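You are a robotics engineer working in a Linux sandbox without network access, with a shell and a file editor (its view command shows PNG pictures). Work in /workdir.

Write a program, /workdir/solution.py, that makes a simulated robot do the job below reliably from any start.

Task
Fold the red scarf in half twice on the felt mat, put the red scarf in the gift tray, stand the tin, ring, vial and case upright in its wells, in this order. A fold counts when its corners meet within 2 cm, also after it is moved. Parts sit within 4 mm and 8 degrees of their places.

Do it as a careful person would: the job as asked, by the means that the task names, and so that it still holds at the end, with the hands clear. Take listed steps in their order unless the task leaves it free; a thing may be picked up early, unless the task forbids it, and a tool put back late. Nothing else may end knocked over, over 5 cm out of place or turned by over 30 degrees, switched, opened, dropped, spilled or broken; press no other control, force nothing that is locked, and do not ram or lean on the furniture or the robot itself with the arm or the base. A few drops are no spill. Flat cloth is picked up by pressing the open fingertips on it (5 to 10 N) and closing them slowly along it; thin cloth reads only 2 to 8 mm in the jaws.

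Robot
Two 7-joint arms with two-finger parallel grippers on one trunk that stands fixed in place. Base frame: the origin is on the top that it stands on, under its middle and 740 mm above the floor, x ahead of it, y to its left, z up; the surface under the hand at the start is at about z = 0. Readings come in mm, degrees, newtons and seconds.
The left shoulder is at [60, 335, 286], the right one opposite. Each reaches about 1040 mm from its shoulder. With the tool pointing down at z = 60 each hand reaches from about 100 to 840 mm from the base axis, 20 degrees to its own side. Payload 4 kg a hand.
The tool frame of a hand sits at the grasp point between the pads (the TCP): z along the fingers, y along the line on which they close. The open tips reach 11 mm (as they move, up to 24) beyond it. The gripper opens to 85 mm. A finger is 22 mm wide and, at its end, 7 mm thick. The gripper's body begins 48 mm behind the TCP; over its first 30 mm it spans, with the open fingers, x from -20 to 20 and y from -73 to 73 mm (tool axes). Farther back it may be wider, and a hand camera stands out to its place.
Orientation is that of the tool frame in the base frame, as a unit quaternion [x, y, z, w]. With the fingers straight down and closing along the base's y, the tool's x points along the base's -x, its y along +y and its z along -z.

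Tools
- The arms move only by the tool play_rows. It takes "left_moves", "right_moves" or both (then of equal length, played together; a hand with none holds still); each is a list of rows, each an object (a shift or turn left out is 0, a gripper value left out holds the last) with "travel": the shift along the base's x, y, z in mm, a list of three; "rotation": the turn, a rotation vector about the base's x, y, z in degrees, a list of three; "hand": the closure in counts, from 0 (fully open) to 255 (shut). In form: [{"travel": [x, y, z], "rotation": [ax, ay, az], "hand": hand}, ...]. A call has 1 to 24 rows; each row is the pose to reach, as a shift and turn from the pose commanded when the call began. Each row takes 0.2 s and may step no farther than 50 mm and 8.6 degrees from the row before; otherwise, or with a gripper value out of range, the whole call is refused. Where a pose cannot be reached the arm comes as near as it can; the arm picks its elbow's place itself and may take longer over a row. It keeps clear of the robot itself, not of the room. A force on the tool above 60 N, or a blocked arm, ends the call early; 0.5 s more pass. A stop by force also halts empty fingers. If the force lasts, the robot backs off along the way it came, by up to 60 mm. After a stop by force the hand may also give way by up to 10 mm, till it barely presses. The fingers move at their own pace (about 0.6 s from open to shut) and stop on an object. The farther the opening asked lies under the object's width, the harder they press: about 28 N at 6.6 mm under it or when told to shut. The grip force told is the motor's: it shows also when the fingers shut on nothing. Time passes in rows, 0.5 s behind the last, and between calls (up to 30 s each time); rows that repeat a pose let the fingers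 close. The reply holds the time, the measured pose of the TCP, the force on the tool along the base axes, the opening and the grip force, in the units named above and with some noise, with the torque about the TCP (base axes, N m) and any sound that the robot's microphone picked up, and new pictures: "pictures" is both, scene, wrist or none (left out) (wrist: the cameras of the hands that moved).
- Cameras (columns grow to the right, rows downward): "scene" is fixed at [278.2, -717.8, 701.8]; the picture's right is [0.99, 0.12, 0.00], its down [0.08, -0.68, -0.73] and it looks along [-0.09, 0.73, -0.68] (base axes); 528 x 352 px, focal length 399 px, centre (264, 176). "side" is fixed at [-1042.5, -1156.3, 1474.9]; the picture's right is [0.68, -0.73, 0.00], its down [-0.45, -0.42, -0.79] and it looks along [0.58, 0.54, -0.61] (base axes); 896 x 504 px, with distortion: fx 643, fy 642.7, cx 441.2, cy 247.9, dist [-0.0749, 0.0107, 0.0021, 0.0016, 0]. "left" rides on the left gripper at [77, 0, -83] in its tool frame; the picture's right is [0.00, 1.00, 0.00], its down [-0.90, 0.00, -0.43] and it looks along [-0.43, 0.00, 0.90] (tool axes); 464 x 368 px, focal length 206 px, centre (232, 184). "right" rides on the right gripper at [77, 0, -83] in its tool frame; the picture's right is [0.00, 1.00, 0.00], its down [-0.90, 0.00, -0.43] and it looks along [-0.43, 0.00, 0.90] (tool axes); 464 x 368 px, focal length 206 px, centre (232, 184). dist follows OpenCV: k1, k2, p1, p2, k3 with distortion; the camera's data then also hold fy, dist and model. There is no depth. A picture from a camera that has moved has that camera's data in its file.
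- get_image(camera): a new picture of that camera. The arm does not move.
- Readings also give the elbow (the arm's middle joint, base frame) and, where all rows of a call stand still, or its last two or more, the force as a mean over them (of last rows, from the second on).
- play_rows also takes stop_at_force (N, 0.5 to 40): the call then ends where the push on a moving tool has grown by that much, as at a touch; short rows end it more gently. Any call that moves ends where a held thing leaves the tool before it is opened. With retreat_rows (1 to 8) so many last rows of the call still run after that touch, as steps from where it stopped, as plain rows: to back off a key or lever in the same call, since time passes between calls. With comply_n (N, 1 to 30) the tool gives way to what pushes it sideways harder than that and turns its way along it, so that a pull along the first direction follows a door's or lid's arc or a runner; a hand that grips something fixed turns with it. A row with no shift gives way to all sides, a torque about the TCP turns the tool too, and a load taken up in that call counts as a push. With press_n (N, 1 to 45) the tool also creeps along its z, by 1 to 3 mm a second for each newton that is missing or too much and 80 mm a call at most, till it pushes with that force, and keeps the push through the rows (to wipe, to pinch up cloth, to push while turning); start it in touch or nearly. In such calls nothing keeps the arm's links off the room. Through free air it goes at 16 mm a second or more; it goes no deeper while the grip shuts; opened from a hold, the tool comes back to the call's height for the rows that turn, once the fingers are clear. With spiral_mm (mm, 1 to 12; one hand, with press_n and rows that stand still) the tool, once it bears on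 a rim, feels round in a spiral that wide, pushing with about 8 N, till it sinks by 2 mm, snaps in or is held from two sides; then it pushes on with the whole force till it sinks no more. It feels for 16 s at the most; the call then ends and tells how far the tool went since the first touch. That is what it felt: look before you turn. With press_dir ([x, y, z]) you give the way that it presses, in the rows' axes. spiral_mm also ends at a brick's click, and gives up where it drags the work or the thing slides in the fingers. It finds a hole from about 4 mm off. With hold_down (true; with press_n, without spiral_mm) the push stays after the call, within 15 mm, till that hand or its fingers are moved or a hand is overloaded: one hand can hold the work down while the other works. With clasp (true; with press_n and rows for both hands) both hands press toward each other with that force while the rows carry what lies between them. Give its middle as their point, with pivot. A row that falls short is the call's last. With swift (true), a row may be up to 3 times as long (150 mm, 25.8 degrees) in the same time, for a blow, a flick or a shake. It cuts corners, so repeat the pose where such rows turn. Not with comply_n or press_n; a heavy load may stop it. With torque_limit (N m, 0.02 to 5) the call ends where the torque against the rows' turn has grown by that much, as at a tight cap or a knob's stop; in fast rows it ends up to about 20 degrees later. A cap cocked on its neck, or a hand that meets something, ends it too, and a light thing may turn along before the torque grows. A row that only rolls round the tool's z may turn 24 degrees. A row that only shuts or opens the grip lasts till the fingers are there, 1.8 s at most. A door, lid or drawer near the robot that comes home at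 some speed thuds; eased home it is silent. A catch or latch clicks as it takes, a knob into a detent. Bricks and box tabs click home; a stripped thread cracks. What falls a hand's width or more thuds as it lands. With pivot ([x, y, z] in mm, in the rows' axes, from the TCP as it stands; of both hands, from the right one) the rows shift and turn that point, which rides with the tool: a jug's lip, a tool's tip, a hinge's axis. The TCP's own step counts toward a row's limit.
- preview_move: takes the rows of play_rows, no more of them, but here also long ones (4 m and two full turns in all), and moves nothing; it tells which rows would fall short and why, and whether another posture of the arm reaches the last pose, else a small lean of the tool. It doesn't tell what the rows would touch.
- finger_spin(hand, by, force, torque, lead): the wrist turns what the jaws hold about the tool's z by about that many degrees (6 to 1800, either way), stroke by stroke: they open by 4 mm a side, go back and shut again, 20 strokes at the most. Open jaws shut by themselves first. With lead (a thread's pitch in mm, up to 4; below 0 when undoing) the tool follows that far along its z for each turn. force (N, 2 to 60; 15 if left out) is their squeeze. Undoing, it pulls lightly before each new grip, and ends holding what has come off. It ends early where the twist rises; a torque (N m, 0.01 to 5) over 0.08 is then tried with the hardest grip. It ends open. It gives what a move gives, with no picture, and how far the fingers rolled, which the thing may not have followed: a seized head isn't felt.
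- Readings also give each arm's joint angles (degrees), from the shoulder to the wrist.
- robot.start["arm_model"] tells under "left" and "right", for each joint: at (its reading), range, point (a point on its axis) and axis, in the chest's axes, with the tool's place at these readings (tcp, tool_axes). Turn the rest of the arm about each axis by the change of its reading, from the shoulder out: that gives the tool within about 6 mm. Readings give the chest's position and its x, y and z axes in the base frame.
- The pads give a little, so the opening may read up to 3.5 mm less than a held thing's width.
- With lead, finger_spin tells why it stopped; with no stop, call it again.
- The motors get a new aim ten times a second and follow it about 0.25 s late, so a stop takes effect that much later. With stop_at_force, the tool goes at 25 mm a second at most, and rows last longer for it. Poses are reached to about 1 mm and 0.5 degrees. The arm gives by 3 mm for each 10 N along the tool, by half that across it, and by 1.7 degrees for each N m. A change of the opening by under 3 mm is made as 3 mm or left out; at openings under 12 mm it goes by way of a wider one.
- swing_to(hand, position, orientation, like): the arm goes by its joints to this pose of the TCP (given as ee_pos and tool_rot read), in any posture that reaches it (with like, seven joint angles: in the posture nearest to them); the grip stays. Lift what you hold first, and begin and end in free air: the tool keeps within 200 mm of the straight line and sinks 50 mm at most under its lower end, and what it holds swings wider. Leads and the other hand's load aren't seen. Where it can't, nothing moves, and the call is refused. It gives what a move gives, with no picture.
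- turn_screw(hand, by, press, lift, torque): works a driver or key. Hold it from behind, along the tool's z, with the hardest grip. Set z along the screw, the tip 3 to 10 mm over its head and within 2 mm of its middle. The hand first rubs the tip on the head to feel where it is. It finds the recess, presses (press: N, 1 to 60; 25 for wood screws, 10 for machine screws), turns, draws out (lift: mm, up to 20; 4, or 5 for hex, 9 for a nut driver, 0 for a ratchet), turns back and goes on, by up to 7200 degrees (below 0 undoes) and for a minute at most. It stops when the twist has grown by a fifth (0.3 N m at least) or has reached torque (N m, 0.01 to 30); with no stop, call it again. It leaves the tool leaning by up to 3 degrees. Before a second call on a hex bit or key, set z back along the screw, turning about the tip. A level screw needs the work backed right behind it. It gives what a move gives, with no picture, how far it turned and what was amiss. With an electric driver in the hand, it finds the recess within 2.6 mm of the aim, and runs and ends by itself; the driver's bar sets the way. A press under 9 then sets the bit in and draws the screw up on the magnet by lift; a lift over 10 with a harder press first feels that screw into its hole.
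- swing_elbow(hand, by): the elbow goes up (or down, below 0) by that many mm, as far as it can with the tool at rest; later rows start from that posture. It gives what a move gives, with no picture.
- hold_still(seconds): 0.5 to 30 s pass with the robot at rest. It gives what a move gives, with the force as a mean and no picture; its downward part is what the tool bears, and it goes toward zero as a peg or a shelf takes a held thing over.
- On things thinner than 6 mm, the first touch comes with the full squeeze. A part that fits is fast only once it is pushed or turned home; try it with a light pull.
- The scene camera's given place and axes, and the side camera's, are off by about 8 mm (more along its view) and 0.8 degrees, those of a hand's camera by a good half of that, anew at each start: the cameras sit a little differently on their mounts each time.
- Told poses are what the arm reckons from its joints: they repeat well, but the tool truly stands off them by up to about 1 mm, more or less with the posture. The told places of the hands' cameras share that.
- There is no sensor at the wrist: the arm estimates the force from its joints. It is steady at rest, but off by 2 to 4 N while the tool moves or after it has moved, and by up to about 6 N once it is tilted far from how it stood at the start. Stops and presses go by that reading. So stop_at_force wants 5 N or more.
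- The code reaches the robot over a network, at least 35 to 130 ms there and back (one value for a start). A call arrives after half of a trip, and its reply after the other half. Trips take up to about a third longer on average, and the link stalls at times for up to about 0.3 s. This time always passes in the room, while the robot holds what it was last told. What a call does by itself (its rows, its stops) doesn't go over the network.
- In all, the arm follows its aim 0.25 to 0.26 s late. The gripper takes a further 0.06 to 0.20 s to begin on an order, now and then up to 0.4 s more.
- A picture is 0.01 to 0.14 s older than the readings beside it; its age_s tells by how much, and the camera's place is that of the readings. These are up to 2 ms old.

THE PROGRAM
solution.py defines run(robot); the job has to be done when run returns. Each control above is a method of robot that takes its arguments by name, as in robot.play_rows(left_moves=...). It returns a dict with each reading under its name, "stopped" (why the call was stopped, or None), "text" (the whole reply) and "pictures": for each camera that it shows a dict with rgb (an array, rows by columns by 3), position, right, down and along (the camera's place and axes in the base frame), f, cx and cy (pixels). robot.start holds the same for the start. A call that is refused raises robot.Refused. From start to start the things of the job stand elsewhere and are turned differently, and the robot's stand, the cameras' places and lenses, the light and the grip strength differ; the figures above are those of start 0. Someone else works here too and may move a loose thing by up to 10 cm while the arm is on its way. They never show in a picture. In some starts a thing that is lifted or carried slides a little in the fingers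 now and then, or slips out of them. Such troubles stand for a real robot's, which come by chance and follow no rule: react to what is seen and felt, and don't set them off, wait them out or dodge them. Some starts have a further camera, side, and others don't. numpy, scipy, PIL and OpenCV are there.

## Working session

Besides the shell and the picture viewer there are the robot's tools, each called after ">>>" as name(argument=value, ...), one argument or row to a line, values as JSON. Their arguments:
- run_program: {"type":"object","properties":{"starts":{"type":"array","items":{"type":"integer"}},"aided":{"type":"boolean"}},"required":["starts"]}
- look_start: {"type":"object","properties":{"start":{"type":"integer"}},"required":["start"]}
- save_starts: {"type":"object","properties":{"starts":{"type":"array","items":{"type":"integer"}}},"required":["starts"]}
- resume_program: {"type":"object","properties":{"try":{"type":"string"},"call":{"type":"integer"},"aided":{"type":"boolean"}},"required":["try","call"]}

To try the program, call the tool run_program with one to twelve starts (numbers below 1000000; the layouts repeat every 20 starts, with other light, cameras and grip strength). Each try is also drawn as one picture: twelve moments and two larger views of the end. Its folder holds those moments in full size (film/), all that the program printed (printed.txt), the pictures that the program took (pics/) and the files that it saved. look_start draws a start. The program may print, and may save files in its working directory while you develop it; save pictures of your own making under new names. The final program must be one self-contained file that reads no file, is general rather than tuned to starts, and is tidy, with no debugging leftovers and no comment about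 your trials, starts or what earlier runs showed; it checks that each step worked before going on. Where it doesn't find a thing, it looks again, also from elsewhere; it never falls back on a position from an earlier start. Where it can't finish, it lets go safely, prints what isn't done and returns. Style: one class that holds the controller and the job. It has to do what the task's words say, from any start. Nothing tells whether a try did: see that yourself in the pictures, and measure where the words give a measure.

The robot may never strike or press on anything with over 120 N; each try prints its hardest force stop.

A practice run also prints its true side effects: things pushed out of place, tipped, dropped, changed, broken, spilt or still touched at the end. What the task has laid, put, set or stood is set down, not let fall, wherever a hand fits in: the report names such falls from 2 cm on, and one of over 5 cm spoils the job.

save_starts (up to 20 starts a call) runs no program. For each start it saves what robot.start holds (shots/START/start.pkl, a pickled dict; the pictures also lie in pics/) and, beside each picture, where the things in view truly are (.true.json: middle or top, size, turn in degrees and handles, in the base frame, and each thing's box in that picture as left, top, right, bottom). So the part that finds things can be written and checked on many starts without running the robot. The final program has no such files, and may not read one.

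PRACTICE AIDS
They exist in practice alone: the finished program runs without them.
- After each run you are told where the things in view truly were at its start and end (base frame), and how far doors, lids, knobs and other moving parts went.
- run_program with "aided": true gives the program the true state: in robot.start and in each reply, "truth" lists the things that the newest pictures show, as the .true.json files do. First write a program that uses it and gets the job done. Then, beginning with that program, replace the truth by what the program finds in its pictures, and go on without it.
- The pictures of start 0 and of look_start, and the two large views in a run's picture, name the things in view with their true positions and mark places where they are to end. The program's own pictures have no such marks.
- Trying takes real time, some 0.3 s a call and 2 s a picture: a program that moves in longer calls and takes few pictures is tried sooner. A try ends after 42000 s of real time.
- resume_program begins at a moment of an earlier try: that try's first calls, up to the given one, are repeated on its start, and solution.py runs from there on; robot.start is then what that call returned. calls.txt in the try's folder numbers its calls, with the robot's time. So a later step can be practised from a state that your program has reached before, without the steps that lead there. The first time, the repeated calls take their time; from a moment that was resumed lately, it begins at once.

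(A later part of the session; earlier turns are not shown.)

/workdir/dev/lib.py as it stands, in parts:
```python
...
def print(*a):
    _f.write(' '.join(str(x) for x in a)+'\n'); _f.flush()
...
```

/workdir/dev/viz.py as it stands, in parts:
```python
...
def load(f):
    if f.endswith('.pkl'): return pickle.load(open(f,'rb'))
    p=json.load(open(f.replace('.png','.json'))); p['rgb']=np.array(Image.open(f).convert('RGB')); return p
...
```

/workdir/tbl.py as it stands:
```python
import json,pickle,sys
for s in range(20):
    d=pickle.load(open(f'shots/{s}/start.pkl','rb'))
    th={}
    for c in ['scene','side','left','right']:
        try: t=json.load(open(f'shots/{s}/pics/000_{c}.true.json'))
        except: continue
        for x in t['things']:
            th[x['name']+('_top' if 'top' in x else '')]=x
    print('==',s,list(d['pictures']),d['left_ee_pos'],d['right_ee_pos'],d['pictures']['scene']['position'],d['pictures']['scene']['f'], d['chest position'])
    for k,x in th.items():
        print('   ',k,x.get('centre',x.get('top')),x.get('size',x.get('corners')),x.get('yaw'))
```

View /workdir/start0/pics/000_scene.png

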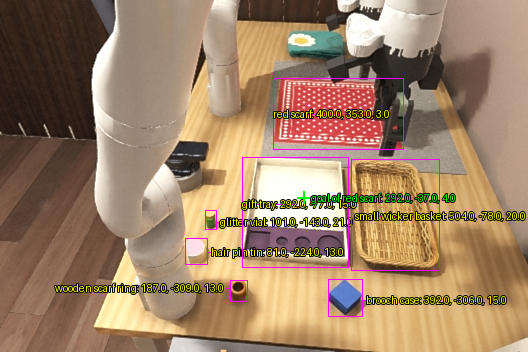

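```bash
cd /workdir; ls shots/0 shots/0/pics; python3 - <<'E'
import json,pickle
t=json.load(open('shots/0/pics/000_scene.true.json')) if True else None
print(json.dumps(t)[:4000])
s=pickle.load(open('shots/0/start.pkl','rb'))
print(s.keys())
print(s['arm_model'])
E
python3 tbl.py; cat dev/viz.py; cat sheet.py
```

```text
shots/0:
pics
start.pkl

shots/0/pics:
000_left.json
000_left.png
000_left.true.json
000_right.json
000_right.png
000_right.true.json
000_scene.json
000_scene.png
000_scene.true.json
000_side.json
000_side.png
000_side.true.json
{"time_s": 0.0, "things": [{"name": "red scarf", "centre": [400.0, 353.0, 3.0], "corners": [[220.0, 533.0, 3.0], [220.0, 173.0, 3.0], [580.0, 173.0, 3.0], [580.0, 533.0, 3.0]], "top_z": 3.0, "own_corners": [[220.0, 533.0, 3.0], [220.0, 173.0, 3.0], [580.0, 173.0, 3.0], [580.0, 533.0, 3.0]], "lies_open": 1.0, "box": [273, 78, 403, 149]}, {"name": "felt mat", "top": [460.0, 373.0, 3.0], "size": [580.0, 540.0], "yaw": 90.0}, {"name": "gift tray", "top": [292.0, -37.0, 4.0], "size": [214.0, 212.0], "yaw": 90.0}, {"name": "hair pin tin", "centre": [81.0, -224.0, 13.0], "size": [50.0, 50.0, 25.0], "yaw": -163.0, "tilt": 0, "foot_top_z": [0.0, 25.0], "box": [185, 238, 207, 264]}, {"name": "wooden scarf ring", "centre": [187.0, -309.0, 13.0], "size": [32.0, 32.0, 26.0], "yaw": 4.0, "tilt": 0, "foot_top_z": [0.0, 26.0], "box": [230, 280, 247, 301]}, {"name": "glitter vial", "centre": [101.0, -143.0, 21.0], "size": [23.0, 23.0, 42.0], "yaw": -26.0, "tilt": 0, "foot_top_z": [0.0, 42.0], "box": [205, 210, 216, 229]}, {"name": "brooch case", "centre": [392.0, -306.0, 15.0], "size": [44.0, 44.0, 29.0], "yaw": -133.0, "tilt": 0, "foot_top_z": [0.0, 29.0], "box": [328, 279, 362, 316]}, {"name": "small wicker basket", "centre": [504.0, -78.0, 20.0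], "size": [320.0, 170.0, 40.0], "yaw": -91.0, "tilt": 0, "foot_top_z": [0.0, 40.0], "box": [351, 159, 439, 270]}, {"name": "gift tray", "centre": [292.0, -77.0, 15.0], "size": [300.0, 218.0, 30.0], "yaw": -90.0, "tilt": 0, "foot_top_z": [0.0, 30.0], "box": [242, 157, 348, 267]}, {"name": "bare hair stick", "centre": [232.0, -446.0, 22.0], "size": [13.0, 13.0, 179.0], "yaw": -90.0, "tilt": 90, "foot_top_z": [15.0, 29.0]}]}
dict_keys(['stopped', 'text', 'clock', 'left_ee_pos', 'left_tool_rot', 'left_contact_force', 'left_moment', 'left_width', 'left_grip_force', 'left_joint angles', 'left_elbow', 'right_ee_pos', 'right_tool_rot', 'right_contact_force', 'right_moment', 'right_width', 'right_grip_force', 'right_joint angles', 'right_elbow', 'chest position', 'chest axes', 'pictures', 'arm_model'])
{'left': {'at': [-4.67, 19.89, -37.39, 98.23, 12.98, 66.41, 143.62], 'range': [[-175.0, 175.0], [-126.0, 126.0], [-175.0, 175.0], [2.0, 145.0], [-175.0, 175.0], [-117.0, 117.0], [-175.0, 175.0]], 'point': [[60.0, 330.0, -128.3], [59.6, 335.4, 0.0], [130.4, 347.5, 197.9], [198.5, 348.0, 397.0], [349.0, 229.6, 314.5], [427.0, 171.9, 272.0], [426.5, 171.8, 104.5]], 'axis': [[0.0, 0.0, -1.0], [-0.0815, 0.9967, 0.0], [0.339, 0.0277, 0.9404], [0.5045, 0.8384, -0.2066], [0.7374, -0.5428, -0.402], [0.5924, 0.8056, -0.001], [-0.0022, 0.0004, -1.0]], 'slides': [False, False, False, False, False, False, False], 'tcp': [426.2, 171.9, -37.5], 'tool_axes': [[-1.0, -0.0009, 0.0022], [-0.0009, 1.0, 0.0004], [-0.0022, 0.0004, -1.0]]}, 'right': {'at': [-32.64, 21.39, -72.52, 90.35, 20.5, 83.35, 138.86], 'range': [[-175.0, 175.0], [-126.0, 126.0], [-175.0, 175.0], [2.0, 145.0], [-175.0, 175.0], [-117.0, 117.0], [-175.0, 175.0]], 'point': [[60.0, -330.0, -128.3], [57.1, -334.5, 0.0], [118.3, -381.3,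 195.9], [179.1, -418.0, 394.0], [331.3, -277.1, 372.2], [410.4, -207.7, 360.0], [410.4, -207.5, 192.6]], 'axis': [[0.0, 0.0, 1.0], [0.5393, 0.8421, 0.0], [-0.3071, 0.1967, -0.9311], [-0.5859, 0.732, 0.3478], [-0.7481, -0.6535, 0.1152], [-0.6579, 0.7531, -0.0001], [-0.0006, -0.0003, 1.0]], 'slides': [False, False, False, False, False, False, False], 'tcp': [410.5, -207.5, 50.5], 'tool_axes': [[-1.0, 0.0, -0.0006], [0.0, 1.0, 0.0003], [0.0006, 0.0003, -1.0]]}}
== 0 ['scene', 'right', 'left', 'side'] [426.1, 172.0, 248.2] [410.8, -207.2, 336.5] [ 278.2 -717.8  701.8] 399.2 [-0.0, -0.1, 285.8]
    red scarf [400.0, 353.0, 3.0] [[220.0, 533.0, 3.0], [220.0, 173.0, 3.0], [580.0, 173.0, 3.0], [580.0, 533.0, 3.0]] None
    felt mat_top [460.0, 373.0, 3.0] [580.0, 540.0] 90.0
    gift tray_top [292.0, -37.0, 4.0] [214.0, 212.0] 90.0
    hair pin tin [81.0, -224.0, 13.0] [50.0, 50.0, 25.0] -163.0
    wooden scarf ring [187.0, -309.0, 13.0] [32.0, 32.0, 26.0] 4.0
    glitter vial [101.0, -143.0, 21.0] [23.0, 23.0, 42.0] -26.0
    brooch case [392.0, -306.0, 15.0] [44.0, 44.0, 29.0] -133.0
    small wicker basket [504.0, -78.0, 20.0] [320.0, 170.0, 40.0] -91.0
    gift tray [292.0, -77.0, 15.0] [300.0, 218.0, 30.0] -90.0
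    bare hair stick [232.0, -446.0, 22.0] [13.0, 13.0, 179.0] -90.0
== 1 ['scene', 'right', 'left', 'side'] [450.3, 93.2, 244.2] [545.0, -363.7, 264.3] [ 407.1 -695.6  743.9] 416.0 [0.1, -0.0, 285.6]
    red scarf [400.0, 353.0, 3.0] [[220.0, 533.0, 3.0], [220.0, 173.0, 3.0], [580.0, 173.0, 3.0], [580.0, 533.0, 3.0]] None
    felt mat_top [460.0, 373.0, 3.0] [580.0, 540.0] 90.0
    gift tray_top [292.0, -37.0, 4.0] [214.0, 212.0] 90.0
    hair pin tin [217.0, -318.0, 13.0] [50.0, 50.0, 25.0] 50.0
    wooden scarf ring [302.0, -301.0, 13.0] [32.0, 32.0, 26.0] -33.0
    glitter vial [503.0, -315.0, 21.0] [23.0, 23.0, 42.0] 85.0
    brooch case [396.0, -309.0, 15.0] [44.0, 44.0, 29.0] -169.0
    small wicker basket [566.0, -109.0, 20.0] [320.0, 170.0, 40.0] -74.0
    hair stick pattern card [619.0, -645.0, 133.0] [420.0, 193.0, 265.0] -90.0
    gift tray [292.0, -77.0, 15.0] [300.0, 218.0, 30.0] -90.0
    bare hair stick [232.0, -522.0, 22.0] [13.0, 13.0, 179.0] -90.0
    stick rest [210.0, -485.0, 11.0] [115.0, 85.0, 22.0] -90.0
== 2 ['scene', 'right', 'left', 'side'] [371.9, -53.7, 243.8] [409.0, -523.0, 319.8] [-362.3 -921.5  917.7] 483.6 [-0.1, 0.1, 285.7]
    red scarf [400.0, 153.0, 3.0] [[220.0, 333.0, 3.0], [220.0, -27.0, 3.0], [580.0, -27.0, 3.0], [580.0, 333.0, 3.0]] None
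    felt mat_top [460.0, 173.0, 3.0] [580.0, 540.0] 90.0
    gift tray_top [292.0, -237.0, 4.0] [214.0, 212.0] 90.0
    hair pin tin [545.0, -533.0, 13.0] [50.0, 50.0, 25.0] -57.0
    wooden scarf ring [162.0, -542.0, 13.0] [32.0, 32.0, 26.0] -142.0
    glitter vial [370.0, -502.0, 21.0] [23.0, 23.0, 42.0] 82.0
    brooch case [302.0, -531.0, 15.0] [44.0, 44.0, 29.0] -171.0
    gift tray [292.0, -277.0, 15.0] [300.0, 218.0, 30.0] -90.0
    small wicker basket [531.0, -291.0, 20.0] [320.0, 170.0, 40.0] -88.0
    bare hair stick [232.0, -722.0, 22.0] [13.0, 13.0, 179.0] -90.0
    stick rest [210.0, -685.0, 11.0] [115.0, 85.0, 22.0] -90.0
    hair stick pattern card [619.0, -845.0, 133.0] [420.0, 193.0, 265.0] -90.0
== 3 ['scene', 'right', 'left', 'side'] [439.0, 137.2, 278.8] [426.8, -171.4, 296.0] [-162.4 -319.  1034.3] 308.9 [0.0, -0.2, 285.8]
    red scarf [400.0, 353.0, 3.0] [[220.0, 533.0, 3.0], [220.0, 173.0, 3.0], [580.0, 173.0, 3.0], [580.0, 533.0, 3.0]] None
    felt mat_top [460.0, 373.0, 3.0] [580.0, 540.0] 90.0
    gift tray_top [292.0, -37.0, 4.0] [214.0, 212.0] 90.0
    hair pin tin [21.0, -241.0, 13.0] [50.0, 50.0, 25.0] 1.0
    wooden scarf ring [322.0, -288.0, 13.0] [32.0, 32.0, 26.0] 91.0
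    glitter vial [374.0, -270.0, 21.0] [23.0, 23.0, 42.0] -58.0
    brooch case [108.0, -138.0, 15.0] [44.0, 44.0, 29.0] 102.0
    small wicker basket [523.0, -125.0, 20.0] [320.0, 170.0, 40.0] -90.0
    gift tray [292.0, -77.0, 15.0] [300.0, 218.0, 30.0] -90.0
    bare hair stick [232.0, -446.0, 22.0] [13.0, 13.0, 179.0] -90.0
== 4 ['scene', 'right', 'left', 'side'] [452.4, -83.9, 326.6] [206.6, -781.5, 277.0] [ 605.7 -782.6 1050. ] 344.9 [-0.2, -0.0, 285.7]
    red scarf [400.0, 53.0, 3.0] [[220.0, 233.0, 3.0], [220.0, -127.0, 3.0], [580.0, -127.0, 3.0], [580.0, 233.0, 3.0]] None
    felt mat_top [460.0, 73.0, 3.0] [580.0, 540.0] 90.0
    gift tray_top [292.0, -337.0, 4.0] [214.0, 212.0] 90.0
    hair pin tin [566.0, -609.0, 13.0] [50.0, 50.0, 25.0] 148.0
    wooden scarf ring [144.0, -638.0, 13.0] [32.0, 32.0, 26.0] 179.0
    glitter vial [202.0, -559.0, 21.0] [23.0, 23.0, 42.0] -104.0
    brooch case [487.0, -625.0, 15.0] [44.0, 44.0, 29.0] 161.0
    bare hair stick [232.0, -822.0, 22.0] [13.0, 13.0, 179.0] -90.0
    stick rest [210.0, -785.0, 11.0] [115.0, 85.0, 22.0] -90.0
    pearl bead [260.0, -930.0, 11.0] [18.0, 18.0, 13.0] -90.0
    spacer bead [160.0, -930.0, 8.0] [17.0, 17.0, 8.0] -90.0
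    bead tray [210.0, -1030.0, 5.0] [260.0, 160.0, 9.0] -90.0
    small wicker basket [498.0, -390.0, 20.0] [320.0, 170.0, 40.0] -91.0
== 5 ['scene', 'right', 'left', 'side'] [446.8, 106.9, 322.5] [490.6, -234.2, 273.6] [-398.6 -991.1 1336.3] 483.6 [-0.0, 0.0, 285.8]
    red scarf [400.0, 353.0, 3.0] [[220.0, 533.0, 3.0], [220.0, 173.0, 3.0], [580.0, 173.0, 3.0], [580.0, 533.0, 3.0]] None
    felt mat_top [460.0, 373.0, 3.0] [580.0, 540.0] 90.0
    gift tray_top [292.0, -37.0, 4.0] [214.0, 212.0] 90.0
    hair pin tin [571.0, -369.0, 13.0] [50.0, 50.0, 25.0] -5.0
    wooden scarf ring [125.0, -100.0, 13.0] [32.0, 32.0, 26.0] -146.0
    glitter vial [258.0, -361.0, 21.0] [23.0, 23.0, 42.0] -35.0
    brooch case [419.0, -350.0, 15.0] [44.0, 44.0, 29.0] 14.0
    small wicker basket [527.0, -110.0, 20.0] [320.0, 170.0, 40.0] -92.0
    gift tray [292.0, -77.0, 15.0] [300.0, 218.0, 30.0] -90.0
    bare hair stick [232.0, -484.0, 22.0] [13.0, 13.0, 179.0] -90.0
== 6 ['scene', 'right', 'left', 'side'] [376.1, -3.0, 248.8] [61.8, -676.4, 325.2] [  167.7 -1346.8   982.4] 483.6 [-0.1, 0.0, 285.8]
    red scarf [400.0, -47.0, 3.0] [[220.0, 133.0, 3.0], [220.0, -227.0, 3.0], [580.0, -227.0, 3.0], [580.0, 133.0, 3.0]] None
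    felt mat_top [460.0, -27.0, 3.0] [580.0, 540.0] 90.0
    gift tray_top [292.0, -438.0, 4.0] [214.0, 212.0] 90.0
    hair pin tin [269.0, -767.0, 13.0] [50.0, 50.0, 25.0] 86.0
    wooden scarf ring [412.0, -722.0, 13.0] [32.0, 32.0, 26.0] 141.0
    glitter vial [91.0, -730.0, 21.0] [23.0, 23.0, 42.0] -140.0
    brooch case [123.0, -661.0, 15.0] [44.0, 44.0, 29.0] 90.0
    bare hair stick [232.0, -923.0, 22.0] [13.0, 13.0, 179.0] -90.0
    stick rest [210.0, -885.0, 11.0] [115.0, 85.0, 22.0] -90.0
    gift tray [292.0, -478.0, 15.0] [300.0, 218.0, 30.0] -90.0
    folded teal t-shirt [355.0, 372.0, 10.0] [189.0, 229.0, 21.0] -91.0
== 7 ['scene', 'right', 'left', 'side'] [436.9, 140.8, 297.7] [479.5, -255.9, 339.9] [ 604.2 -591.8  830.7] 399.9 [0.1, -0.0, 285.8]
    red scarf [400.0, 353.0, 3.0] [[220.0, 533.0, 3.0], [220.0, 173.0, 3.0], [580.0, 173.0, 3.0], [580.0, 533.0, 3.0]] None
    felt mat_top [460.0, 373.0, 3.0] [580.0, 540.0] 90.0
    gift tray_top [292.0, -37.0, 4.0] [214.0, 212.0] 90.0
    hair pin tin [210.0, -329.0, 13.0] [50.0, 50.0, 25.0] -32.0
    wooden scarf ring [321.0, -326.0, 13.0] [32.0, 32.0, 26.0] -25.0
    glitter vial [134.0, -225.0, 21.0] [23.0, 23.0, 42.0] 160.0
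    brooch case [548.0, -322.0, 15.0] [44.0, 44.0, 29.0] -35.0
    small wicker basket [529.0, -102.0, 20.0] [320.0, 170.0, 40.0] -93.0
    gift tray [292.0, -77.0, 15.0] [300.0, 218.0, 30.0] -90.0
== 8 ['scene', 'right', 'left', 'side'] [506.8, 196.0, 244.6] [459.7, -289.6, 244.9] [ 641.6 -708.3  690.7] 413.6 [-0.1, -0.1, 285.7]
    red scarf [400.0, 353.0, 3.0] [[220.0, 533.0, 3.0], [220.0, 173.0, 3.0], [580.0, 173.0, 3.0], [580.0, 533.0, 3.0]] None
    felt mat_top [460.0, 373.0, 3.0] [580.0, 540.0] 90.0
    gift tray_top [292.0, -37.0, 4.0] [214.0, 212.0] 90.0
    hair pin tin [267.0, -333.0, 13.0] [50.0, 50.0, 25.0] -120.0
    wooden scarf ring [85.0, -215.0, 13.0] [32.0, 32.0, 26.0] -64.0
    glitter vial [419.0, -371.0, 21.0] [23.0, 23.0, 42.0] 118.0
    brooch case [506.0, -316.0, 15.0] [44.0, 44.0, 29.0] 105.0
    small wicker basket [502.0, -87.0, 20.0] [320.0, 170.0, 40.0] -92.0
    gift tray [292.0, -77.0, 15.0] [300.0, 218.0, 30.0] -90.0
    bare hair stick [232.0, -522.0, 22.0] [13.0, 13.0, 179.0] -90.0
    stick rest [210.0, -485.0, 11.0] [115.0, 85.0, 22.0] -90.0
    hair stick pattern card [619.0, -645.0, 133.0] [420.0, 193.0, 265.0] -90.0
== 9 ['scene', 'right', 'left', 'side'] [543.6, -6.6, 326.9] [207.7, -781.3, 302.5] [  368.1 -1141.1   714.4] 376.4 [-0.1, 0.0, 285.7]
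    red scarf [350.0, -97.0, 3.0] [[170.0, 83.0, 3.0], [170.0, -277.0, 3.0], [530.0, -277.0, 3.0], [530.0, 83.0, 3.0]] None
    felt mat_top [410.0, -77.0, 3.0] [580.0, 540.0] 90.0
    gift tray_top [242.0, -487.0, 4.0] [214.0, 212.0] 90.0
    hair pin tin [11.0, -748.0, 13.0] [50.0, 50.0, 25.0] 102.0
    wooden scarf ring [230.0, -786.0, 13.0] [32.0, 32.0, 26.0] 177.0
    glitter vial [86.0, -677.0, 21.0] [23.0, 23.0, 42.0] -39.0
    brooch case [464.0, -746.0, 15.0] [44.0, 44.0, 29.0] -91.0
    bare hair stick [182.0, -972.0, 22.0] [13.0, 13.0, 179.0] -90.0
    stick rest [160.0, -935.0, 11.0] [115.0, 85.0, 22.0] -90.0
    gift tray [242.0, -527.0, 15.0] [300.0, 218.0, 30.0] -90.0
    pearl bead [160.0, -1080.0, 11.0] [18.0, 18.0, 13.0] -90.0
    spacer bead [110.0, -1080.0, 8.0] [17.0, 17.0, 8.0] -90.0
== 10 ['scene', 'right', 'left', 'side'] [417.1, 193.6, 282.4] [502.5, -208.5, 255.2] [  210.3 -1038.    900. ] 483.6 [0.2, 0.1, 285.8]
    red scarf [400.0, 353.0, 3.0] [[220.0, 533.0, 3.0], [220.0, 173.0, 3.0], [580.0, 173.0, 3.0], [580.0, 533.0, 3.0]] None
    felt mat_top [460.0, 373.0, 3.0] [580.0, 540.0] 90.0
    gift tray_top [292.0, -37.0, 4.0] [214.0, 212.0] 90.0
    hair pin tin [593.0, -300.0, 13.0] [50.0, 50.0, 25.0] 20.0
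    wooden scarf ring [355.0, -286.0, 13.0] [32.0, 32.0, 26.0] 100.0
    glitter vial [115.0, -228.0, 21.0] [23.0, 23.0, 42.0] -153.0
    brooch case [450.0, -291.0, 15.0] [44.0, 44.0, 29.0] 18.0
    small wicker basket [512.0, -85.0, 20.0] [320.0, 170.0, 40.0] -89.0
    gift tray [292.0, -77.0, 15.0] [300.0, 218.0, 30.0] -90.0
    bare hair stick [232.0, -446.0, 22.0] [13.0, 13.0, 179.0] -90.0
== 11 ['scene', 'right', 'left', 'side'] [537.5, -81.0, 325.0] [67.9, -805.2, 238.7] [ 336.8 -900.1 1023.7] 386.1 [0.1, -0.1, 285.8]
    red scarf [400.0, 53.0, 3.0] [[220.0, 233.0, 3.0], [220.0, -127.0, 3.0], [580.0, -127.0, 3.0], [580.0, 233.0, 3.0]] None
    felt mat_top [460.0, 73.0, 3.0] [580.0, 540.0] 90.0
    gift tray_top [292.0, -337.0, 4.0] [214.0, 212.0] 90.0
    hair pin tin [389.0, -616.0, 13.0] [50.0, 50.0, 25.0] -72.0
    wooden scarf ring [167.0, -580.0, 13.0] [32.0, 32.0, 26.0] 93.0
    glitter vial [100.0, -637.0, 21.0] [23.0, 23.0, 42.0] 35.0
    brooch case [513.0, -626.0, 15.0] [44.0, 44.0, 29.0] 39.0
    bare hair stick [232.0, -746.0, 22.0] [13.0, 13.0, 179.0] -90.0
    stick rest [210.0, -785.0, 11.0] [115.0, 85.0, 22.0] -90.0
    spacer bead [160.0, -930.0, 8.0] [17.0, 17.0, 8.0] -90.0
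    pearl bead [260.0, -930.0, 11.0] [18.0, 18.0, 13.0] -90.0
    bead tray [210.0, -1030.0, 5.0] [260.0, 160.0, 9.0] -90.0
    small wicker basket [522.0, -391.0, 20.0] [320.0, 170.0, 40.0] -99.0
== 12 ['scene', 'right', 'left', 'side'] [542.4, -31.0, 289.2] [210.2, -782.0, 282.0] [  304.7 -1118.4   709.6] 404.8 [-0.1, -0.1, 285.7]
    red scarf [350.0, 3.0, 3.0] [[170.0, 183.0, 3.0], [170.0, -177.0, 3.0], [530.0, -177.0, 3.0], [530.0, 183.0, 3.0]] None
    felt mat_top [410.0, 23.0, 3.0] [580.0, 540.0] 90.0
    gift tray_top [242.0, -387.0, 4.0] [214.0, 212.0] 90.0
    hair pin tin [75.0, -614.0, 13.0] [50.0, 50.0, 25.0] 163.0
    wooden scarf ring [369.0, -690.0, 13.0] [32.0, 32.0, 26.0] 30.0
    glitter vial [469.0, -695.0, 21.0] [23.0, 23.0, 42.0] -77.0
    brooch case [290.0, -664.0, 15.0] [44.0, 44.0, 29.0] -11.0
    bare hair stick [182.0, -872.0, 22.0] [13.0, 13.0, 179.0] -90.0
    stick rest [160.0, -835.0, 11.0] [115.0, 85.0, 22.0] -90.0
    pearl bead [160.0, -980.0, 11.0] [18.0, 18.0, 13.0] -90.0
    spacer bead [110.0, -980.0, 8.0] [17.0, 17.0, 8.0] -90.0
    bead tray [160.0, -1080.0, 5.0] [260.0, 160.0, 9.0] -90.0
    gift tray [242.0, -427.0, 15.0] [300.0, 218.0, 30.0] -90.0
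== 13 ['scene', 'right', 'left', 'side'] [542.0, -41.4, 305.8] [208.6, -781.8, 294.0] [ 657.6 -983.3  832.7] 390.3 [0.1, -0.2, 285.7]
    red scarf [400.0, 53.0, 3.0] [[220.0, 233.0, 3.0], [220.0, -127.0, 3.0], [580.0, -127.0, 3.0], [580.0, 233.0, 3.0]] None
    felt mat_top [460.0, 73.0, 3.0] [580.0, 540.0] 90.0
    gift tray_top [292.0, -337.0, 4.0] [214.0, 212.0] 90.0
    hair pin tin [490.0, -626.0, 13.0] [50.0, 50.0, 25.0] -103.0
    wooden scarf ring [248.0, -629.0, 13.0] [32.0, 32.0, 26.0] 62.0
    glitter vial [131.0, -597.0, 21.0] [23.0, 23.0, 42.0] -55.0
    brooch case [358.0, -616.0, 15.0] [44.0, 44.0, 29.0] -176.0
    bare hair stick [232.0, -822.0, 22.0] [13.0, 13.0, 179.0] -90.0
    stick rest [210.0, -785.0, 11.0] [115.0, 85.0, 22.0] -90.0
    pearl bead [260.0, -930.0, 11.0] [18.0, 18.0, 13.0] -90.0
    spacer bead [160.0, -930.0, 8.0] [17.0, 17.0, 8.0] -90.0
    bead tray [210.0, -1030.0, 5.0] [260.0, 160.0, 9.0] -90.0
== 14 ['scene', 'right', 'left', 'side'] [372.8, -52.3, 251.7] [345.3, -502.0, 241.4] [ 135.7 -870.7  816.7] 358.0 [0.0, 0.1, 285.7]
    red scarf [400.0, 53.0, 3.0] [[220.0, 233.0, 3.0], [220.0, -127.0, 3.0], [580.0, -127.0, 3.0], [580.0, 233.0, 3.0]] None
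    felt mat_top [460.0, 73.0, 3.0] [580.0, 540.0] 90.0
    gift tray_top [292.0, -337.0, 4.0] [214.0, 212.0] 90.0
    hair pin tin [150.0, -597.0, 13.0] [50.0, 50.0, 25.0] -50.0
    wooden scarf ring [526.0, -609.0, 13.0] [32.0, 32.0, 26.0] 136.0
    glitter vial [460.0, -618.0, 21.0] [23.0, 23.0, 42.0] 139.0
    brooch case [389.0, -598.0, 15.0] [44.0, 44.0, 29.0] -114.0
    gift tray [292.0, -377.0, 15.0] [300.0, 218.0, 30.0] -90.0
    small wicker basket [496.0, -387.0, 20.0] [320.0, 170.0, 40.0] -90.0
    bare hair stick [232.0, -822.0, 22.0] [13.0, 13.0, 179.0] -90.0
    stick rest [210.0, -785.0, 11.0] [115.0, 85.0, 22.0] -90.0
== 15 ['scene', 'right', 'left', 'side'] [540.1, -59.5, 292.2] [205.6, -780.3, 261.1] [  622.6 -1565.6  1309.7] 483.6 [-0.2, 0.0, 285.8]
    red scarf [350.0, 3.0, 3.0] [[170.0, 183.0, 3.0], [170.0, -177.0, 3.0], [530.0, -177.0, 3.0], [530.0, 183.0, 3.0]] None
    felt mat_top [410.0, 23.0, 3.0] [580.0, 540.0] 90.0
    gift tray_top [242.0, -388.0, 4.0] [214.0, 212.0] 90.0
    hair pin tin [44.0, -629.0, 13.0] [50.0, 50.0, 25.0] 74.0
    wooden scarf ring [260.0, -647.0, 13.0] [32.0, 32.0, 26.0] -21.0
    glitter vial [366.0, -710.0, 21.0] [23.0, 23.0, 42.0] 144.0
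    brooch case [429.0, -690.0, 15.0] [44.0, 44.0, 29.0] -3.0
    bare hair stick [182.0, -873.0, 22.0] [13.0, 13.0, 179.0] -90.0
    stick rest [160.0, -835.0, 11.0] [115.0, 85.0, 22.0] -90.0
    pearl bead [160.0, -980.0, 11.0] [18.0, 18.0, 13.0] -90.0
    spacer bead [110.0, -980.0, 8.0] [17.0, 17.0, 8.0] -90.0
    bead tray [160.0, -1080.0, 5.0] [260.0, 160.0, 9.0] -90.0
    gift tray [242.0, -428.0, 15.0] [300.0, 218.0, 30.0] -90.0
== 16 ['scene', 'right', 'left', 'side'] [450.6, 90.7, 270.0] [462.4, -286.4, 302.2] [ 607.4 -758.   655. ] 444.7 [-0.1, 0.0, 285.7]
    red scarf [400.0, 303.0, 3.0] [[220.0, 483.0, 3.0], [220.0, 123.0, 3.0], [580.0, 123.0, 3.0], [580.0, 483.0, 3.0]] None
    felt mat_top [460.0, 323.0, 3.0] [580.0, 540.0] 90.0
    gift tray_top [292.0, -87.0, 4.0] [214.0, 212.0] 90.0
    hair pin tin [237.0, -346.0, 13.0] [50.0, 50.0, 25.0] -85.0
    wooden scarf ring [433.0, -378.0, 13.0] [32.0, 32.0, 26.0] 1.0
    glitter vial [605.0, -348.0, 21.0] [23.0, 23.0, 42.0] -138.0
    brooch case [329.0, -384.0, 15.0] [44.0, 44.0, 29.0] 121.0
    small wicker basket [496.0, -137.0, 20.0] [320.0, 170.0, 40.0] -90.0
    gift tray [292.0, -127.0, 15.0] [300.0, 218.0, 30.0] -90.0
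    bare hair stick [232.0, -534.0, 22.0] [13.0, 13.0, 179.0] -90.0
== 17 ['scene', 'right', 'left', 'side'] [443.0, 122.4, 297.0] [474.9, -263.8, 270.9] [ 205.6 -734.5  658.1] 397.8 [0.0, 0.1, 285.8]
    red scarf [400.0, 353.0, 3.0] [[220.0, 533.0, 3.0], [220.0, 173.0, 3.0], [580.0, 173.0, 3.0], [580.0, 533.0, 3.0]] None
    felt mat_top [460.0, 373.0, 3.0] [580.0, 540.0] 90.0
    gift tray_top [292.0, -38.0, 4.0] [214.0, 212.0] 90.0
    hair pin tin [338.0, -333.0, 13.0] [50.0, 50.0, 25.0] 129.0
    wooden scarf ring [109.0, -187.0, 13.0] [32.0, 32.0, 26.0] 130.0
    glitter vial [527.0, -282.0, 21.0] [23.0, 23.0, 42.0] -107.0
    brooch case [194.0, -327.0, 15.0] [44.0, 44.0, 29.0] -143.0
    small wicker basket [516.0, -85.0, 20.0] [320.0, 170.0, 40.0] -87.0
    gift tray [292.0, -78.0, 15.0] [300.0, 218.0, 30.0] -90.0
    bare hair stick [232.0, -523.0, 22.0] [13.0, 13.0, 179.0] -90.0
    stick rest [210.0, -485.0, 11.0] [115.0, 85.0, 22.0] -90.0
    hair stick pattern card [619.0, -645.0, 133.0] [420.0, 193.0, 265.0] -90.0
== 18 ['scene', 'right', 'left', 'side'] [507.4, 193.7, 284.8] [499.0, -337.4, 319.1] [351.1 884.1 884.4] 310.2 [0.0, 0.0, 285.7]
    red scarf [350.0, 353.0, 3.0] [[170.0, 533.0, 3.0], [170.0, 173.0, 3.0], [530.0, 173.0, 3.0], [530.0, 533.0, 3.0]] None
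    felt mat_top [410.0, 373.0, 3.0] [580.0, 540.0] 90.0
    gift tray_top [242.0, -37.0, 4.0] [214.0, 212.0] 90.0
    hair pin tin [373.0, -303.0, 13.0] [50.0, 50.0, 25.0] -97.0
    wooden scarf ring [189.0, -349.0, 13.0] [32.0, 32.0, 26.0] 143.0
    glitter vial [449.0, -348.0, 21.0] [23.0, 23.0, 42.0] 24.0
    brooch case [179.0, -275.0, 15.0] [44.0, 44.0, 29.0] -66.0
    small wicker basket [482.0, -85.0, 20.0] [320.0, 170.0, 40.0] -90.0
    hair stick pattern card [569.0, -645.0, 133.0] [420.0, 193.0, 265.0] -90.0
== 19 ['scene', 'right', 'left', 'side'] [543.5, -5.0, 292.1] [207.7, -781.4, 245.4] [  387.  -1384.7   928.1] 483.6 [-0.0, -0.1, 285.8]
    red scarf [350.0, 3.0, 3.0] [[170.0, 183.0, 3.0], [170.0, -177.0, 3.0], [530.0, -177.0, 3.0], [530.0, 183.0, 3.0]] None
    felt mat_top [410.0, 23.0, 3.0] [580.0, 540.0] 90.0
    gift tray_top [242.0, -387.0, 4.0] [214.0, 212.0] 90.0
    hair pin tin [191.0, -636.0, 13.0] [50.0, 50.0, 25.0] 131.0
    wooden scarf ring [418.0, -670.0, 13.0] [32.0, 32.0, 26.0] 155.0
    glitter vial [38.0, -625.0, 21.0] [23.0, 23.0, 42.0] -22.0
    brooch case [319.0, -651.0, 15.0] [44.0, 44.0, 29.0] -34.0
    bare hair stick [182.0, -872.0, 22.0] [13.0, 13.0, 179.0] -90.0
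    stick rest [160.0, -835.0, 11.0] [115.0, 85.0, 22.0] -90.0
    pearl bead [160.0, -980.0, 11.0] [18.0, 18.0, 13.0] -90.0
    spacer bead [110.0, -980.0, 8.0] [17.0, 17.0, 8.0] -90.0
    bead tray [160.0, -1080.0, 5.0] [260.0, 160.0, 9.0] -90.0
    gift tray [242.0, -427.0, 15.0] [300.0, 218.0, 30.0] -90.0
import numpy as np, cv2, pickle, json
from PIL import Image
def load(f):
    if f.endswith('.pkl'): return pickle.load(open(f,'rb'))
    p=json.load(open(f.replace('.png','.json'))); p['rgb']=np.array(Image.open(f).convert('RGB')); return p
def proj(p,P):
    d=np.asarray(P,float)-np.array(p['position']); z=d@np.array(p['along'])
    return np.stack([p['cx']+p['f']*(d@np.array(p['right']))/z,p['cy']+p['f']*(d@np.array(p['down']))/z],-1)
def ortho(p,x0,x1,y0,y1,z=3,s=2):
    # rows: x increasing downward, columns: y increasing to the right
    X,Y=np.meshgrid(np.arange(x0,x1,1/s),np.arange(y0,y1,1/s),indexing='ij')
    uv=proj(p,np.stack([X,Y,np.full_like(X,z)],-1)).astype(np.float32)
    return cv2.remap(np.asarray(p['rgb'],np.uint8),uv[...,0]-.5,uv[...,1]-.5,cv2.INTER_CUBIC)
import sys
from PIL import Image, ImageDraw
# usage: sheet.py out cols scale files...
out,cols,sc=sys.argv[1],int(sys.argv[2]),float(sys.argv[3]); fs=sys.argv[4:]
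ims=[Image.open(f).convert('RGB') for f in fs]
ims=[i.resize((int(i.width*sc),int(i.height*sc)),Image.LANCZOS) for i in ims]
w=max(i.width for i in ims);h=max(i.height for i in ims)
W=Image.new('RGB',(w*cols,h*((len(ims)+cols-1)//cols)))
for k,(i,f) in enumerate(zip(ims,fs)):
    ImageDraw.Draw(i).text((3,3),f.split('/')[-1],fill=(255,255,0))
    W.paste(i,(w*(k%cols),h*(k//cols)))
W.save(out)
```

```bash
cd /workdir; ls runs; cat runs/006_start0/log.txt; ls runs/006_start0; cat runs/004_start24/log.txt
```

```text
002_start14
003_start14
003_start19
004_start11
004_start13
004_start14
004_start24
004_start34
004_start4
005_start11
005_start13
005_start14
005_start24
005_start34
005_start4
006_start0
006_start1
006_start10
006_start17
006_start20
006_start21
006_start23
006_start25
006_start3
006_start5
006_start7
006_start8
== test C 45 5 12 7
[1 over] r5 t=3.3 l[240,521,60] F[2,0,1] w50.4 g0 r[239,184,60] F[2,1,-1] w50.4 g0 S[[220,533,3],[220,173,3],[580,173,3],[580,533,3]] top3 op1.0
[2 down] r2 t=4.1 l[241,521,25] F[1,2,1] w50.4 g0 r[241,185,25] F[0,0,1] w50.4 g0 S[[220,533,3],[220,173,3],[580,173,3],[580,533,3]] top3 op1.0
[3 press] r8 t=5.1 l[240,521,24] F[0,2,5] w50.4 g0 r[241,186,24] F[0,-2,6] w50.8 g0 S[[220,533,3],[220,173,3],[580,173,3],[580,533,3]] top3 op1.0
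[4 close] r25 t=8.1 l[263,521,28] F[-2,1,8] w4.4 g0 r[262,186,28] F[-2,-1,8] w4.8 g0 S[[261,530,3],[259,182,3],[578,173,3],[578,533,3]] top3 op0.96
[5 shut] r12 t=9.3 l[263,521,28] F[0,0,8] w0.0 g22 r[264,186,28] F[2,-1,6] w0.0 g23 S[[262,530,3],[263,182,3],[575,175,3],[573,535,3]] top4 op0.92
[6 lift] r10 t=10.6 l[267,521,70] F[1,1,0] w0.0 g23 r[268,185,69] F[1,-2,-1] w0.0 g22 S[[250,525,3],[255,182,3],[576,175,3],[572,535,3]] top4 op0.94
[7 lower] r4 t=11.6 l[248,521,32] F[1,1,0] w0.0 g22 r[248,186,31] F[1,-1,0] w0.0 g22 S[[250,525,3],[255,182,3],[576,175,3],[572,535,3]] top4 op0.94
[8 open] r5 t=12.8 l[249,520,31] F[0,2,-1] w30.0 g0 r[248,186,32] F[1,-1,0] w30.0 g0 S[[250,525,3],[255,182,3],[576,175,3],[572,535,3]] top4 op0.94
[9 up] r3 t=13.8 l[248,520,101] F[1,1,2] w30.0 g0 r[249,186,102] F[1,1,-1] w30.0 g0 S[[250,525,3],[255,182,3],[576,175,3],[572,535,3]] top4 op0.94
== test D 65 5 0 7
[10 over] r5 t=16.7 l[551,514,60] F[1,1,1] w70.0 g0 r[555,197,60] F[3,-1,1] w70.0 g0 S[[250,525,3],[255,182,3],[576,175,3],[572,535,3]] top4 op0.94
[11 down] r5 t=17.7 l[551,514,20] F[-1,2,-1] w70.0 g0 r[555,196,21] F[1,0,3] w70.0 g0 S[[251,525,3],[255,182,3],[576,175,3],[573,535,3]] top4 op0.94
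[12 press] r10 t=18.7 l[551,514,19] F[-2,1,6] w70.8 g4 r[555,196,20] F[0,-1,5] w70.4 g1 S[[251,525,3],[255,182,3],[576,176,3],[572,535,3]] top4 op0.94
[13 close] r30 t=22.1 l[530,493,28] F[2,4,4] w4.4 g0 r[534,218,28] F[2,0,8] w4.4 g1 S[[254,526,3],[260,182,3],[536,216,3],[533,495,3]] top21 op0.88
[14 shut] r11 t=23.1 l[529,492,27] F[1,4,4] w1.6 g28 r[534,219,28] F[2,0,8] w1.6 g28 S[[258,526,3],[262,182,3],[534,218,3],[531,493,3]] top20 op0.86
[15 lift] r11 t=24.6 l[523,491,70] F[1,2,-1] w1.6 g28 r[527,219,68] F[2,0,0] w1.6 g28 S[[260,527,3],[263,183,3],[528,216,42],[527,495,40]] top60 op0.82
[16 lower] r10 t=25.8 l[544,492,31] F[2,0,-1] w1.6 g28 r[547,218,31] F[0,0,1] w1.6 g28 S[[274,527,3],[275,184,3],[548,215,5],[548,494,3]] top22 op0.85
[17 open] r6 t=27.1 l[544,492,31] F[2,0,0] w29.6 g0 r[548,217,31] F[0,0,1] w29.6 g0 S[[274,527,3],[275,184,3],[548,216,3],[553,494,3]] top23 op0.85
[18 up] r4 t=28.7 l[544,492,66] F[2,2,1] w29.6 g0 r[546,217,54] F[2,-1,-1] w29.6 g0 S[[274,527,3],[275,184,3],[548,216,3],[553,494,3]] top23 op0.85 right hand out of reach, approached as far as the arm can: row 1 (row 1: joint 4, 7 at its end (1 is at the shoulder); short by 12.0 mm and 0.0 degrees)
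0a_left.pkl
0a_left.png
0a_right.pkl
0a_right.png
0b_left.pkl
0b_left.png
0b_right.pkl
0b_right.png
1a_left.pkl
1a_left.png
1a_right.pkl
1a_right.png
1b_left.pkl
1b_left.png
1b_right.pkl
1b_right.png
calls.txt
film
film.png
log.txt
pics
printed.txt
solution.py
[1 play_rows over] real 8s t=5.1 
     l [569.8, 222.6, 59.8] F [0.3, -0.1, -0.3] w 34.4 g 0.0 q [24, 45, 21, 90, -20, 48, 49]
     r [569.5, -117.0, 59.9] F [-1.6, 1.4, -1.7] w 34.4 g 0.1 q [37, 49, 25, 83, -24, 53, -140]
     scarf [[220, 233, 3], [220, -127, 3], [580, -127, 3], [580, 233, 3]] top 3.0 open 1.0
[2 play_rows down] real 9s t=6.6 
     l [569.9, 223.0, 27.3] F [0.0, -0.3, 0.7] w 34.4 g 0.1 q [23, 48, 19, 91, -21, 44, 50]
     r [570.5, -116.8, 27.3] F [-0.8, -0.5, -2.2] w 34.4 g 0.1 q [36, 52, 24, 84, -25, 49, -139]
     scarf [[220, 233, 3], [220, -127, 3], [580, -127, 3], [580, 233, 3]] top 3.0 open 1.0
[3 play_rows press] real 9s t=7.7 
     l [570.4, 223.5, 27.0] F [-2.4, 0.4, 8.2] w 34.8 g 1.4 q [23, 49, 19, 90, -21, 45, 50]
     r [571.0, -117.2, 26.7] F [-5.5, -2.9, 9.3] w 34.8 g 2.0 q [36, 52, 24, 84, -25, 50, -138]
     scarf [[220, 233, 3], [220, -127, 3], [580, -127, 3], [580, 233, 3]] top 3.0 open 1.0
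[4 play_rows close] real 19s t=9.7 
     l [569.8, 219.6, 28.1] F [-1.9, -4.5, 6.3] w 1.6 g 38.9 q [23, 48, 19, 91, -21, 44, 50]
     r [570.5, -113.3, 28.0] F [-3.4, 3.6, 7.1] w 1.2 g 38.4 q [36, 52, 24, 83, -25, 50, -139]
     scarf [[257, 238, 3], [253, -122, 3], [568, -115, 9], [571, 220, 3]] top 13.0 open 0.92
[5 play_rows up] real 32s t=12.5 
     l [399.9, 225.3, 153.9] F [1.2, -3.7, 0.3] w 1.6 g 39.1 q [36, 19, 25, 117, -11, 46, 40]
     r [399.3, -120.0, 152.8] F [0.9, 2.8, -1.1] w 1.2 g 39.0 q [54, 25, 31, 110, -16, 50, -150]
     scarf [[260, 233, 3], [275, -127, 3], [397, -122, 135], [402, 227, 128]] top 139.0 open 0.48
[6 play_rows over] real 28s t=15.4 
     l [247.5, 224.0, 86.0] F [-0.6, -2.8, -0.1] w 1.6 g 39.2 q [20, 16, -11, 145, 8, 20, 8]
     r [238.8, -117.5, 70.1] F [1.7, 3.1, 1.3] w 1.2 g 39.4 q [70, 24, 25, 137, -26, 23, -157]
     scarf [[259, 233, 3], [276, -126, 3], [237, -120, 52], [250, 226, 59]] top 71.0 open 0.44
[7 play_rows open] real 11s t=16.9 
     l [247.7, 223.9, 85.9] F [-0.8, -0.7, -0.1] w 40.4 g 0.0 q [21, 16, -10, 145, 8, 20, 7]
     r [239.5, -118.1, 69.4] F [0.4, 2.2, 0.7] w 40.4 g 0.0 q [69, 24, 25, 137, -26, 23, -157]
     scarf [[259, 233, 3], [276, -127, 3], [210, -122, 13], [249, 200, 5]] top 28.0 open 0.52
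[8 play_rows up] real 4s t=17.8 
     l [247.2, 224.5, 146.1] F [0.5, 0.3, -1.2] w 40.4 g 0.0 q [16, 4, -14, 139, 2, 37, 14]
     r [239.1, -118.0, 128.6] F [-0.5, 0.5, -2.6] w 40.4 g 0.0 q [79, 14, 35, 133, -14, 36, -168]
     scarf [[259, 233, 3], [276, -127, 3], [209, -121, 13], [249, 201, 5]] top 28.0 open 0.52
[9 play_rows ] real 8s t=21.9 
     l [290.8, 183.0, 169.3] F [-0.9, 0.4, 0.4] w 40.4 g 0.1 q [5, 9, -30, 127, 7, 45, 140]
     r [289.7, -76.6, 170.5] F [-1.6, 1.8, -4.5] w 40.4 g 0.1 q [100, 28, 72, 119, -32, 57, -170]
     scarf [[259, 233, 3], [276, -127, 3], [209, -121, 13], [249, 201, 5]] top 28.0 open 0.52
```

```bash
cd /workdir; python3 - <<'E'
import pickle,numpy as np
for i in range(20):
    s=pickle.load(open(f'shots/{i}/start.pkl','rb'))
    print(i,[round(v) for v in s['left_joint angles']],[round(v) for v in s['right_joint angles']],np.round(s['arm_model']['right']['axis'][6]),np.round(s['arm_model']['left']['axis'][6]), s['right_tool_rot'])
print(s['text'])
E
grep -n "equality\|flexcomp\|elastic" dev/sim.py | head; cat runs/004_start24/calls.txt | head -5
```

```text
0 [-5, 20, -37, 98, 13, 66, 144] [-33, 21, -72, 90, 20, 83, 139] [-0. -0.  1.] [-0.  0. -1.] [0.0, 1.0, 0.0, 0.0]
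1 [11, 26, -30, 88, 13, 69, 137] [27, 32, 53, 82, -26, 78, -154] [0. 0. 1.] [ 0. -0. -1.] [0.0, 1.0, 0.0, -0.001]
2 [48, 28, -4, 81, 2, 71, 128] [-2, 14, 35, 91, -8, 78, -142] [-0.  0.  1.] [-0. -0. -1.] [-0.001, 1.0, 0.0, 0.0]
3 [1, 22, -37, 90, 13, 73, 140] [-10, 19, -45, 92, 14, 75, 143] [-0. -0.  1.] [-0.  0. -1.] [0.0, 1.0, 0.0, 0.0]
4 [51, 38, 10, 50, -6, 93, 137] [-58, 24, 21, 82, -9, 75, -100] [0. 0. 1.] [ 0.  0. -1.] [0.0, 1.0, 0.0, 0.0]
5 [12, 21, -26, 80, 9, 81, 142] [-25, 32, -62, 87, 28, 78, 141] [-0.  0.  1.] [-0.  0. -1.] [0.0, 1.0, 0.0, 0.001]
6 [44, 23, -4, 88, 2, 69, 132] [-85, 5, 6, 98, -1, 77, -90] [-0.  0.  1.] [ 0. -0. -1.] [0.001, 1.0, 0.0, 0.001]
7 [-4, 22, -44, 88, 16, 77, 139] [-34, 34, -78, 80, 33, 91, 139] [-0. -0.  1.] [-0.  0. -1.] [0.0, 1.0, 0.0, 0.001]
8 [-13, 32, -48, 86, 24, 73, 142] [-43, 43, -86, 98, 44, 81, 130] [-0. -0.  1.] [ 0. -0. -1.] [-0.001, 1.0, 0.001, 0.001]
9 [34, 41, -3, 43, 2, 96, 144] [-50, 25, 36, 79, -15, 81, -95] [-0.  0.  1.] [-0.  0. -1.] [-0.001, 1.0, 0.0, 0.0]
10 [-6, 15, -33, 97, 8, 71, 150] [-16, 31, -49, 86, 24, 74, 143] [-0. -0.  1.] [-0. -0. -1.] [0.001, 1.0, 0.0, 0.001]
11 [42, 51, 4, 24, -3, 106, 140] [-76, 26, 20, 86, -9, 69, -82] [0. 0. 1.] [-0.  0. -1.] [0.0, 1.0, 0.0, 0.0]
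12 [33, 44, -10, 45, 7, 91, 140] [-59, 24, 20, 81, -8, 76, -101] [0. 0. 1.] [ 0.  0. -1.] [0.0, 1.0, -0.001, 0.0]
13 [37, 45, -2, 40, 1, 96, 142] [-51, 25, 33, 80, -14, 79, -96] [-0.  0.  1.] [ 0. -0. -1.] [0.0, 1.0, -0.001, 0.0]
14 [48, 28, -4, 80, 2, 72, 128] [-5, 8, 30, 112, -4, 61, -143] [-0.  0.  1.] [-0.  0. -1.] [0.0, 1.0, 0.0, 0.0]
15 [38, 46, -2, 39, 2, 95, 140] [-65, 24, 10, 84, -4, 72, -104] [ 0. -0.  1.] [ 0. -0. -1.] [-0.001, 1.0, 0.0, 0.0]
16 [13, 25, -28, 85, 12, 73, 138] [-42, 37, -84, 90, 37, 87, 137] [-0.  0.  1.] [-0.  0. -1.] [-0.001, 1.0, 0.0, 0.001]
17 [0, 24, -42, 85, 16, 77, 137] [-28, 26, -55, 91, 22, 74, 150] [-0.  0.  1.] [ 0.  0. -1.] [0.0, 1.0, 0.0, 0.0]
18 [-12, 30, -47, 80, 22, 79, 144] [-43, 38, -79, 81, 37, 90, 147] [-0. -0.  1.] [ 0.  0. -1.] [0.0, 1.0, 0.001, 0.001]
19 [29, 41, -14, 50, 9, 90, 140] [-59, 26, 20, 86, -9, 70, -100] [-0.  0.  1.] [ 0. -0. -1.] [0.0, 1.0, 0.0, 0.0]
clock: 0.0
left_ee_pos: [543.5, -5.0, 292.1]
left_tool_rot: [-0.001, 1.0, 0.0, 0.0]
left_contact_force: [0.0, 0.0, 0.0]
left_moment: [0.0, 0.0, 0.0]
left_width: 85.1
left_grip_force: 0.0
left_joint angles: [28.9, 41.4, -14.1, 49.8, 9.3, 89.6, 140.3]
left_elbow: [305.0, 201.0, 602.1]
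right_ee_pos: [207.7, -781.4, 245.4]
right_tool_rot: [0.0, 1.0, 0.0, 0.0]
right_contact_force: [0.0, 0.0, 0.0]
right_moment: [0.0, 0.0, 0.0]
right_width: 85.1
right_grip_force: 0.0
right_joint angles: [-59.1, 25.8, 19.8, 85.8, -9.0, 69.9, -99.8]
right_elbow: [150.1, -491.9, 664.1]
chest position: [-0.0, -0.1, 285.8]
chest axes: [[1.0, 0.0004, 0.0], [-0.0004, 1.0, 0.0], [0.0, 0.0, 1.0]]
4:    edge=f'<edge equality="{eq}" solref="{solref}" damping="{damp}"/>' if eq!='none' else ''
5:    ela=f'<elasticity young="{young}" poisson="{poisson}" thickness="{thick}" elastic2d="{el}"/>' if young else ''
17:    <flexcomp name="c" type="grid" dim="2" count="{n} {n} 1" spacing="{s} {s} {s}" pos="0 0 {rad}" radius="{rad}" mass="{mass}">{edge}{ela}<contact selfcollide="{selfc}" friction="0.5" internal="false" solref="0.004 1"/></flexcomp>
1 5.1 s play_rows
2 6.6 s play_rows
3 7.7 s play_rows
4 9.7 s play_rows
5 12.5 s play_rows
```

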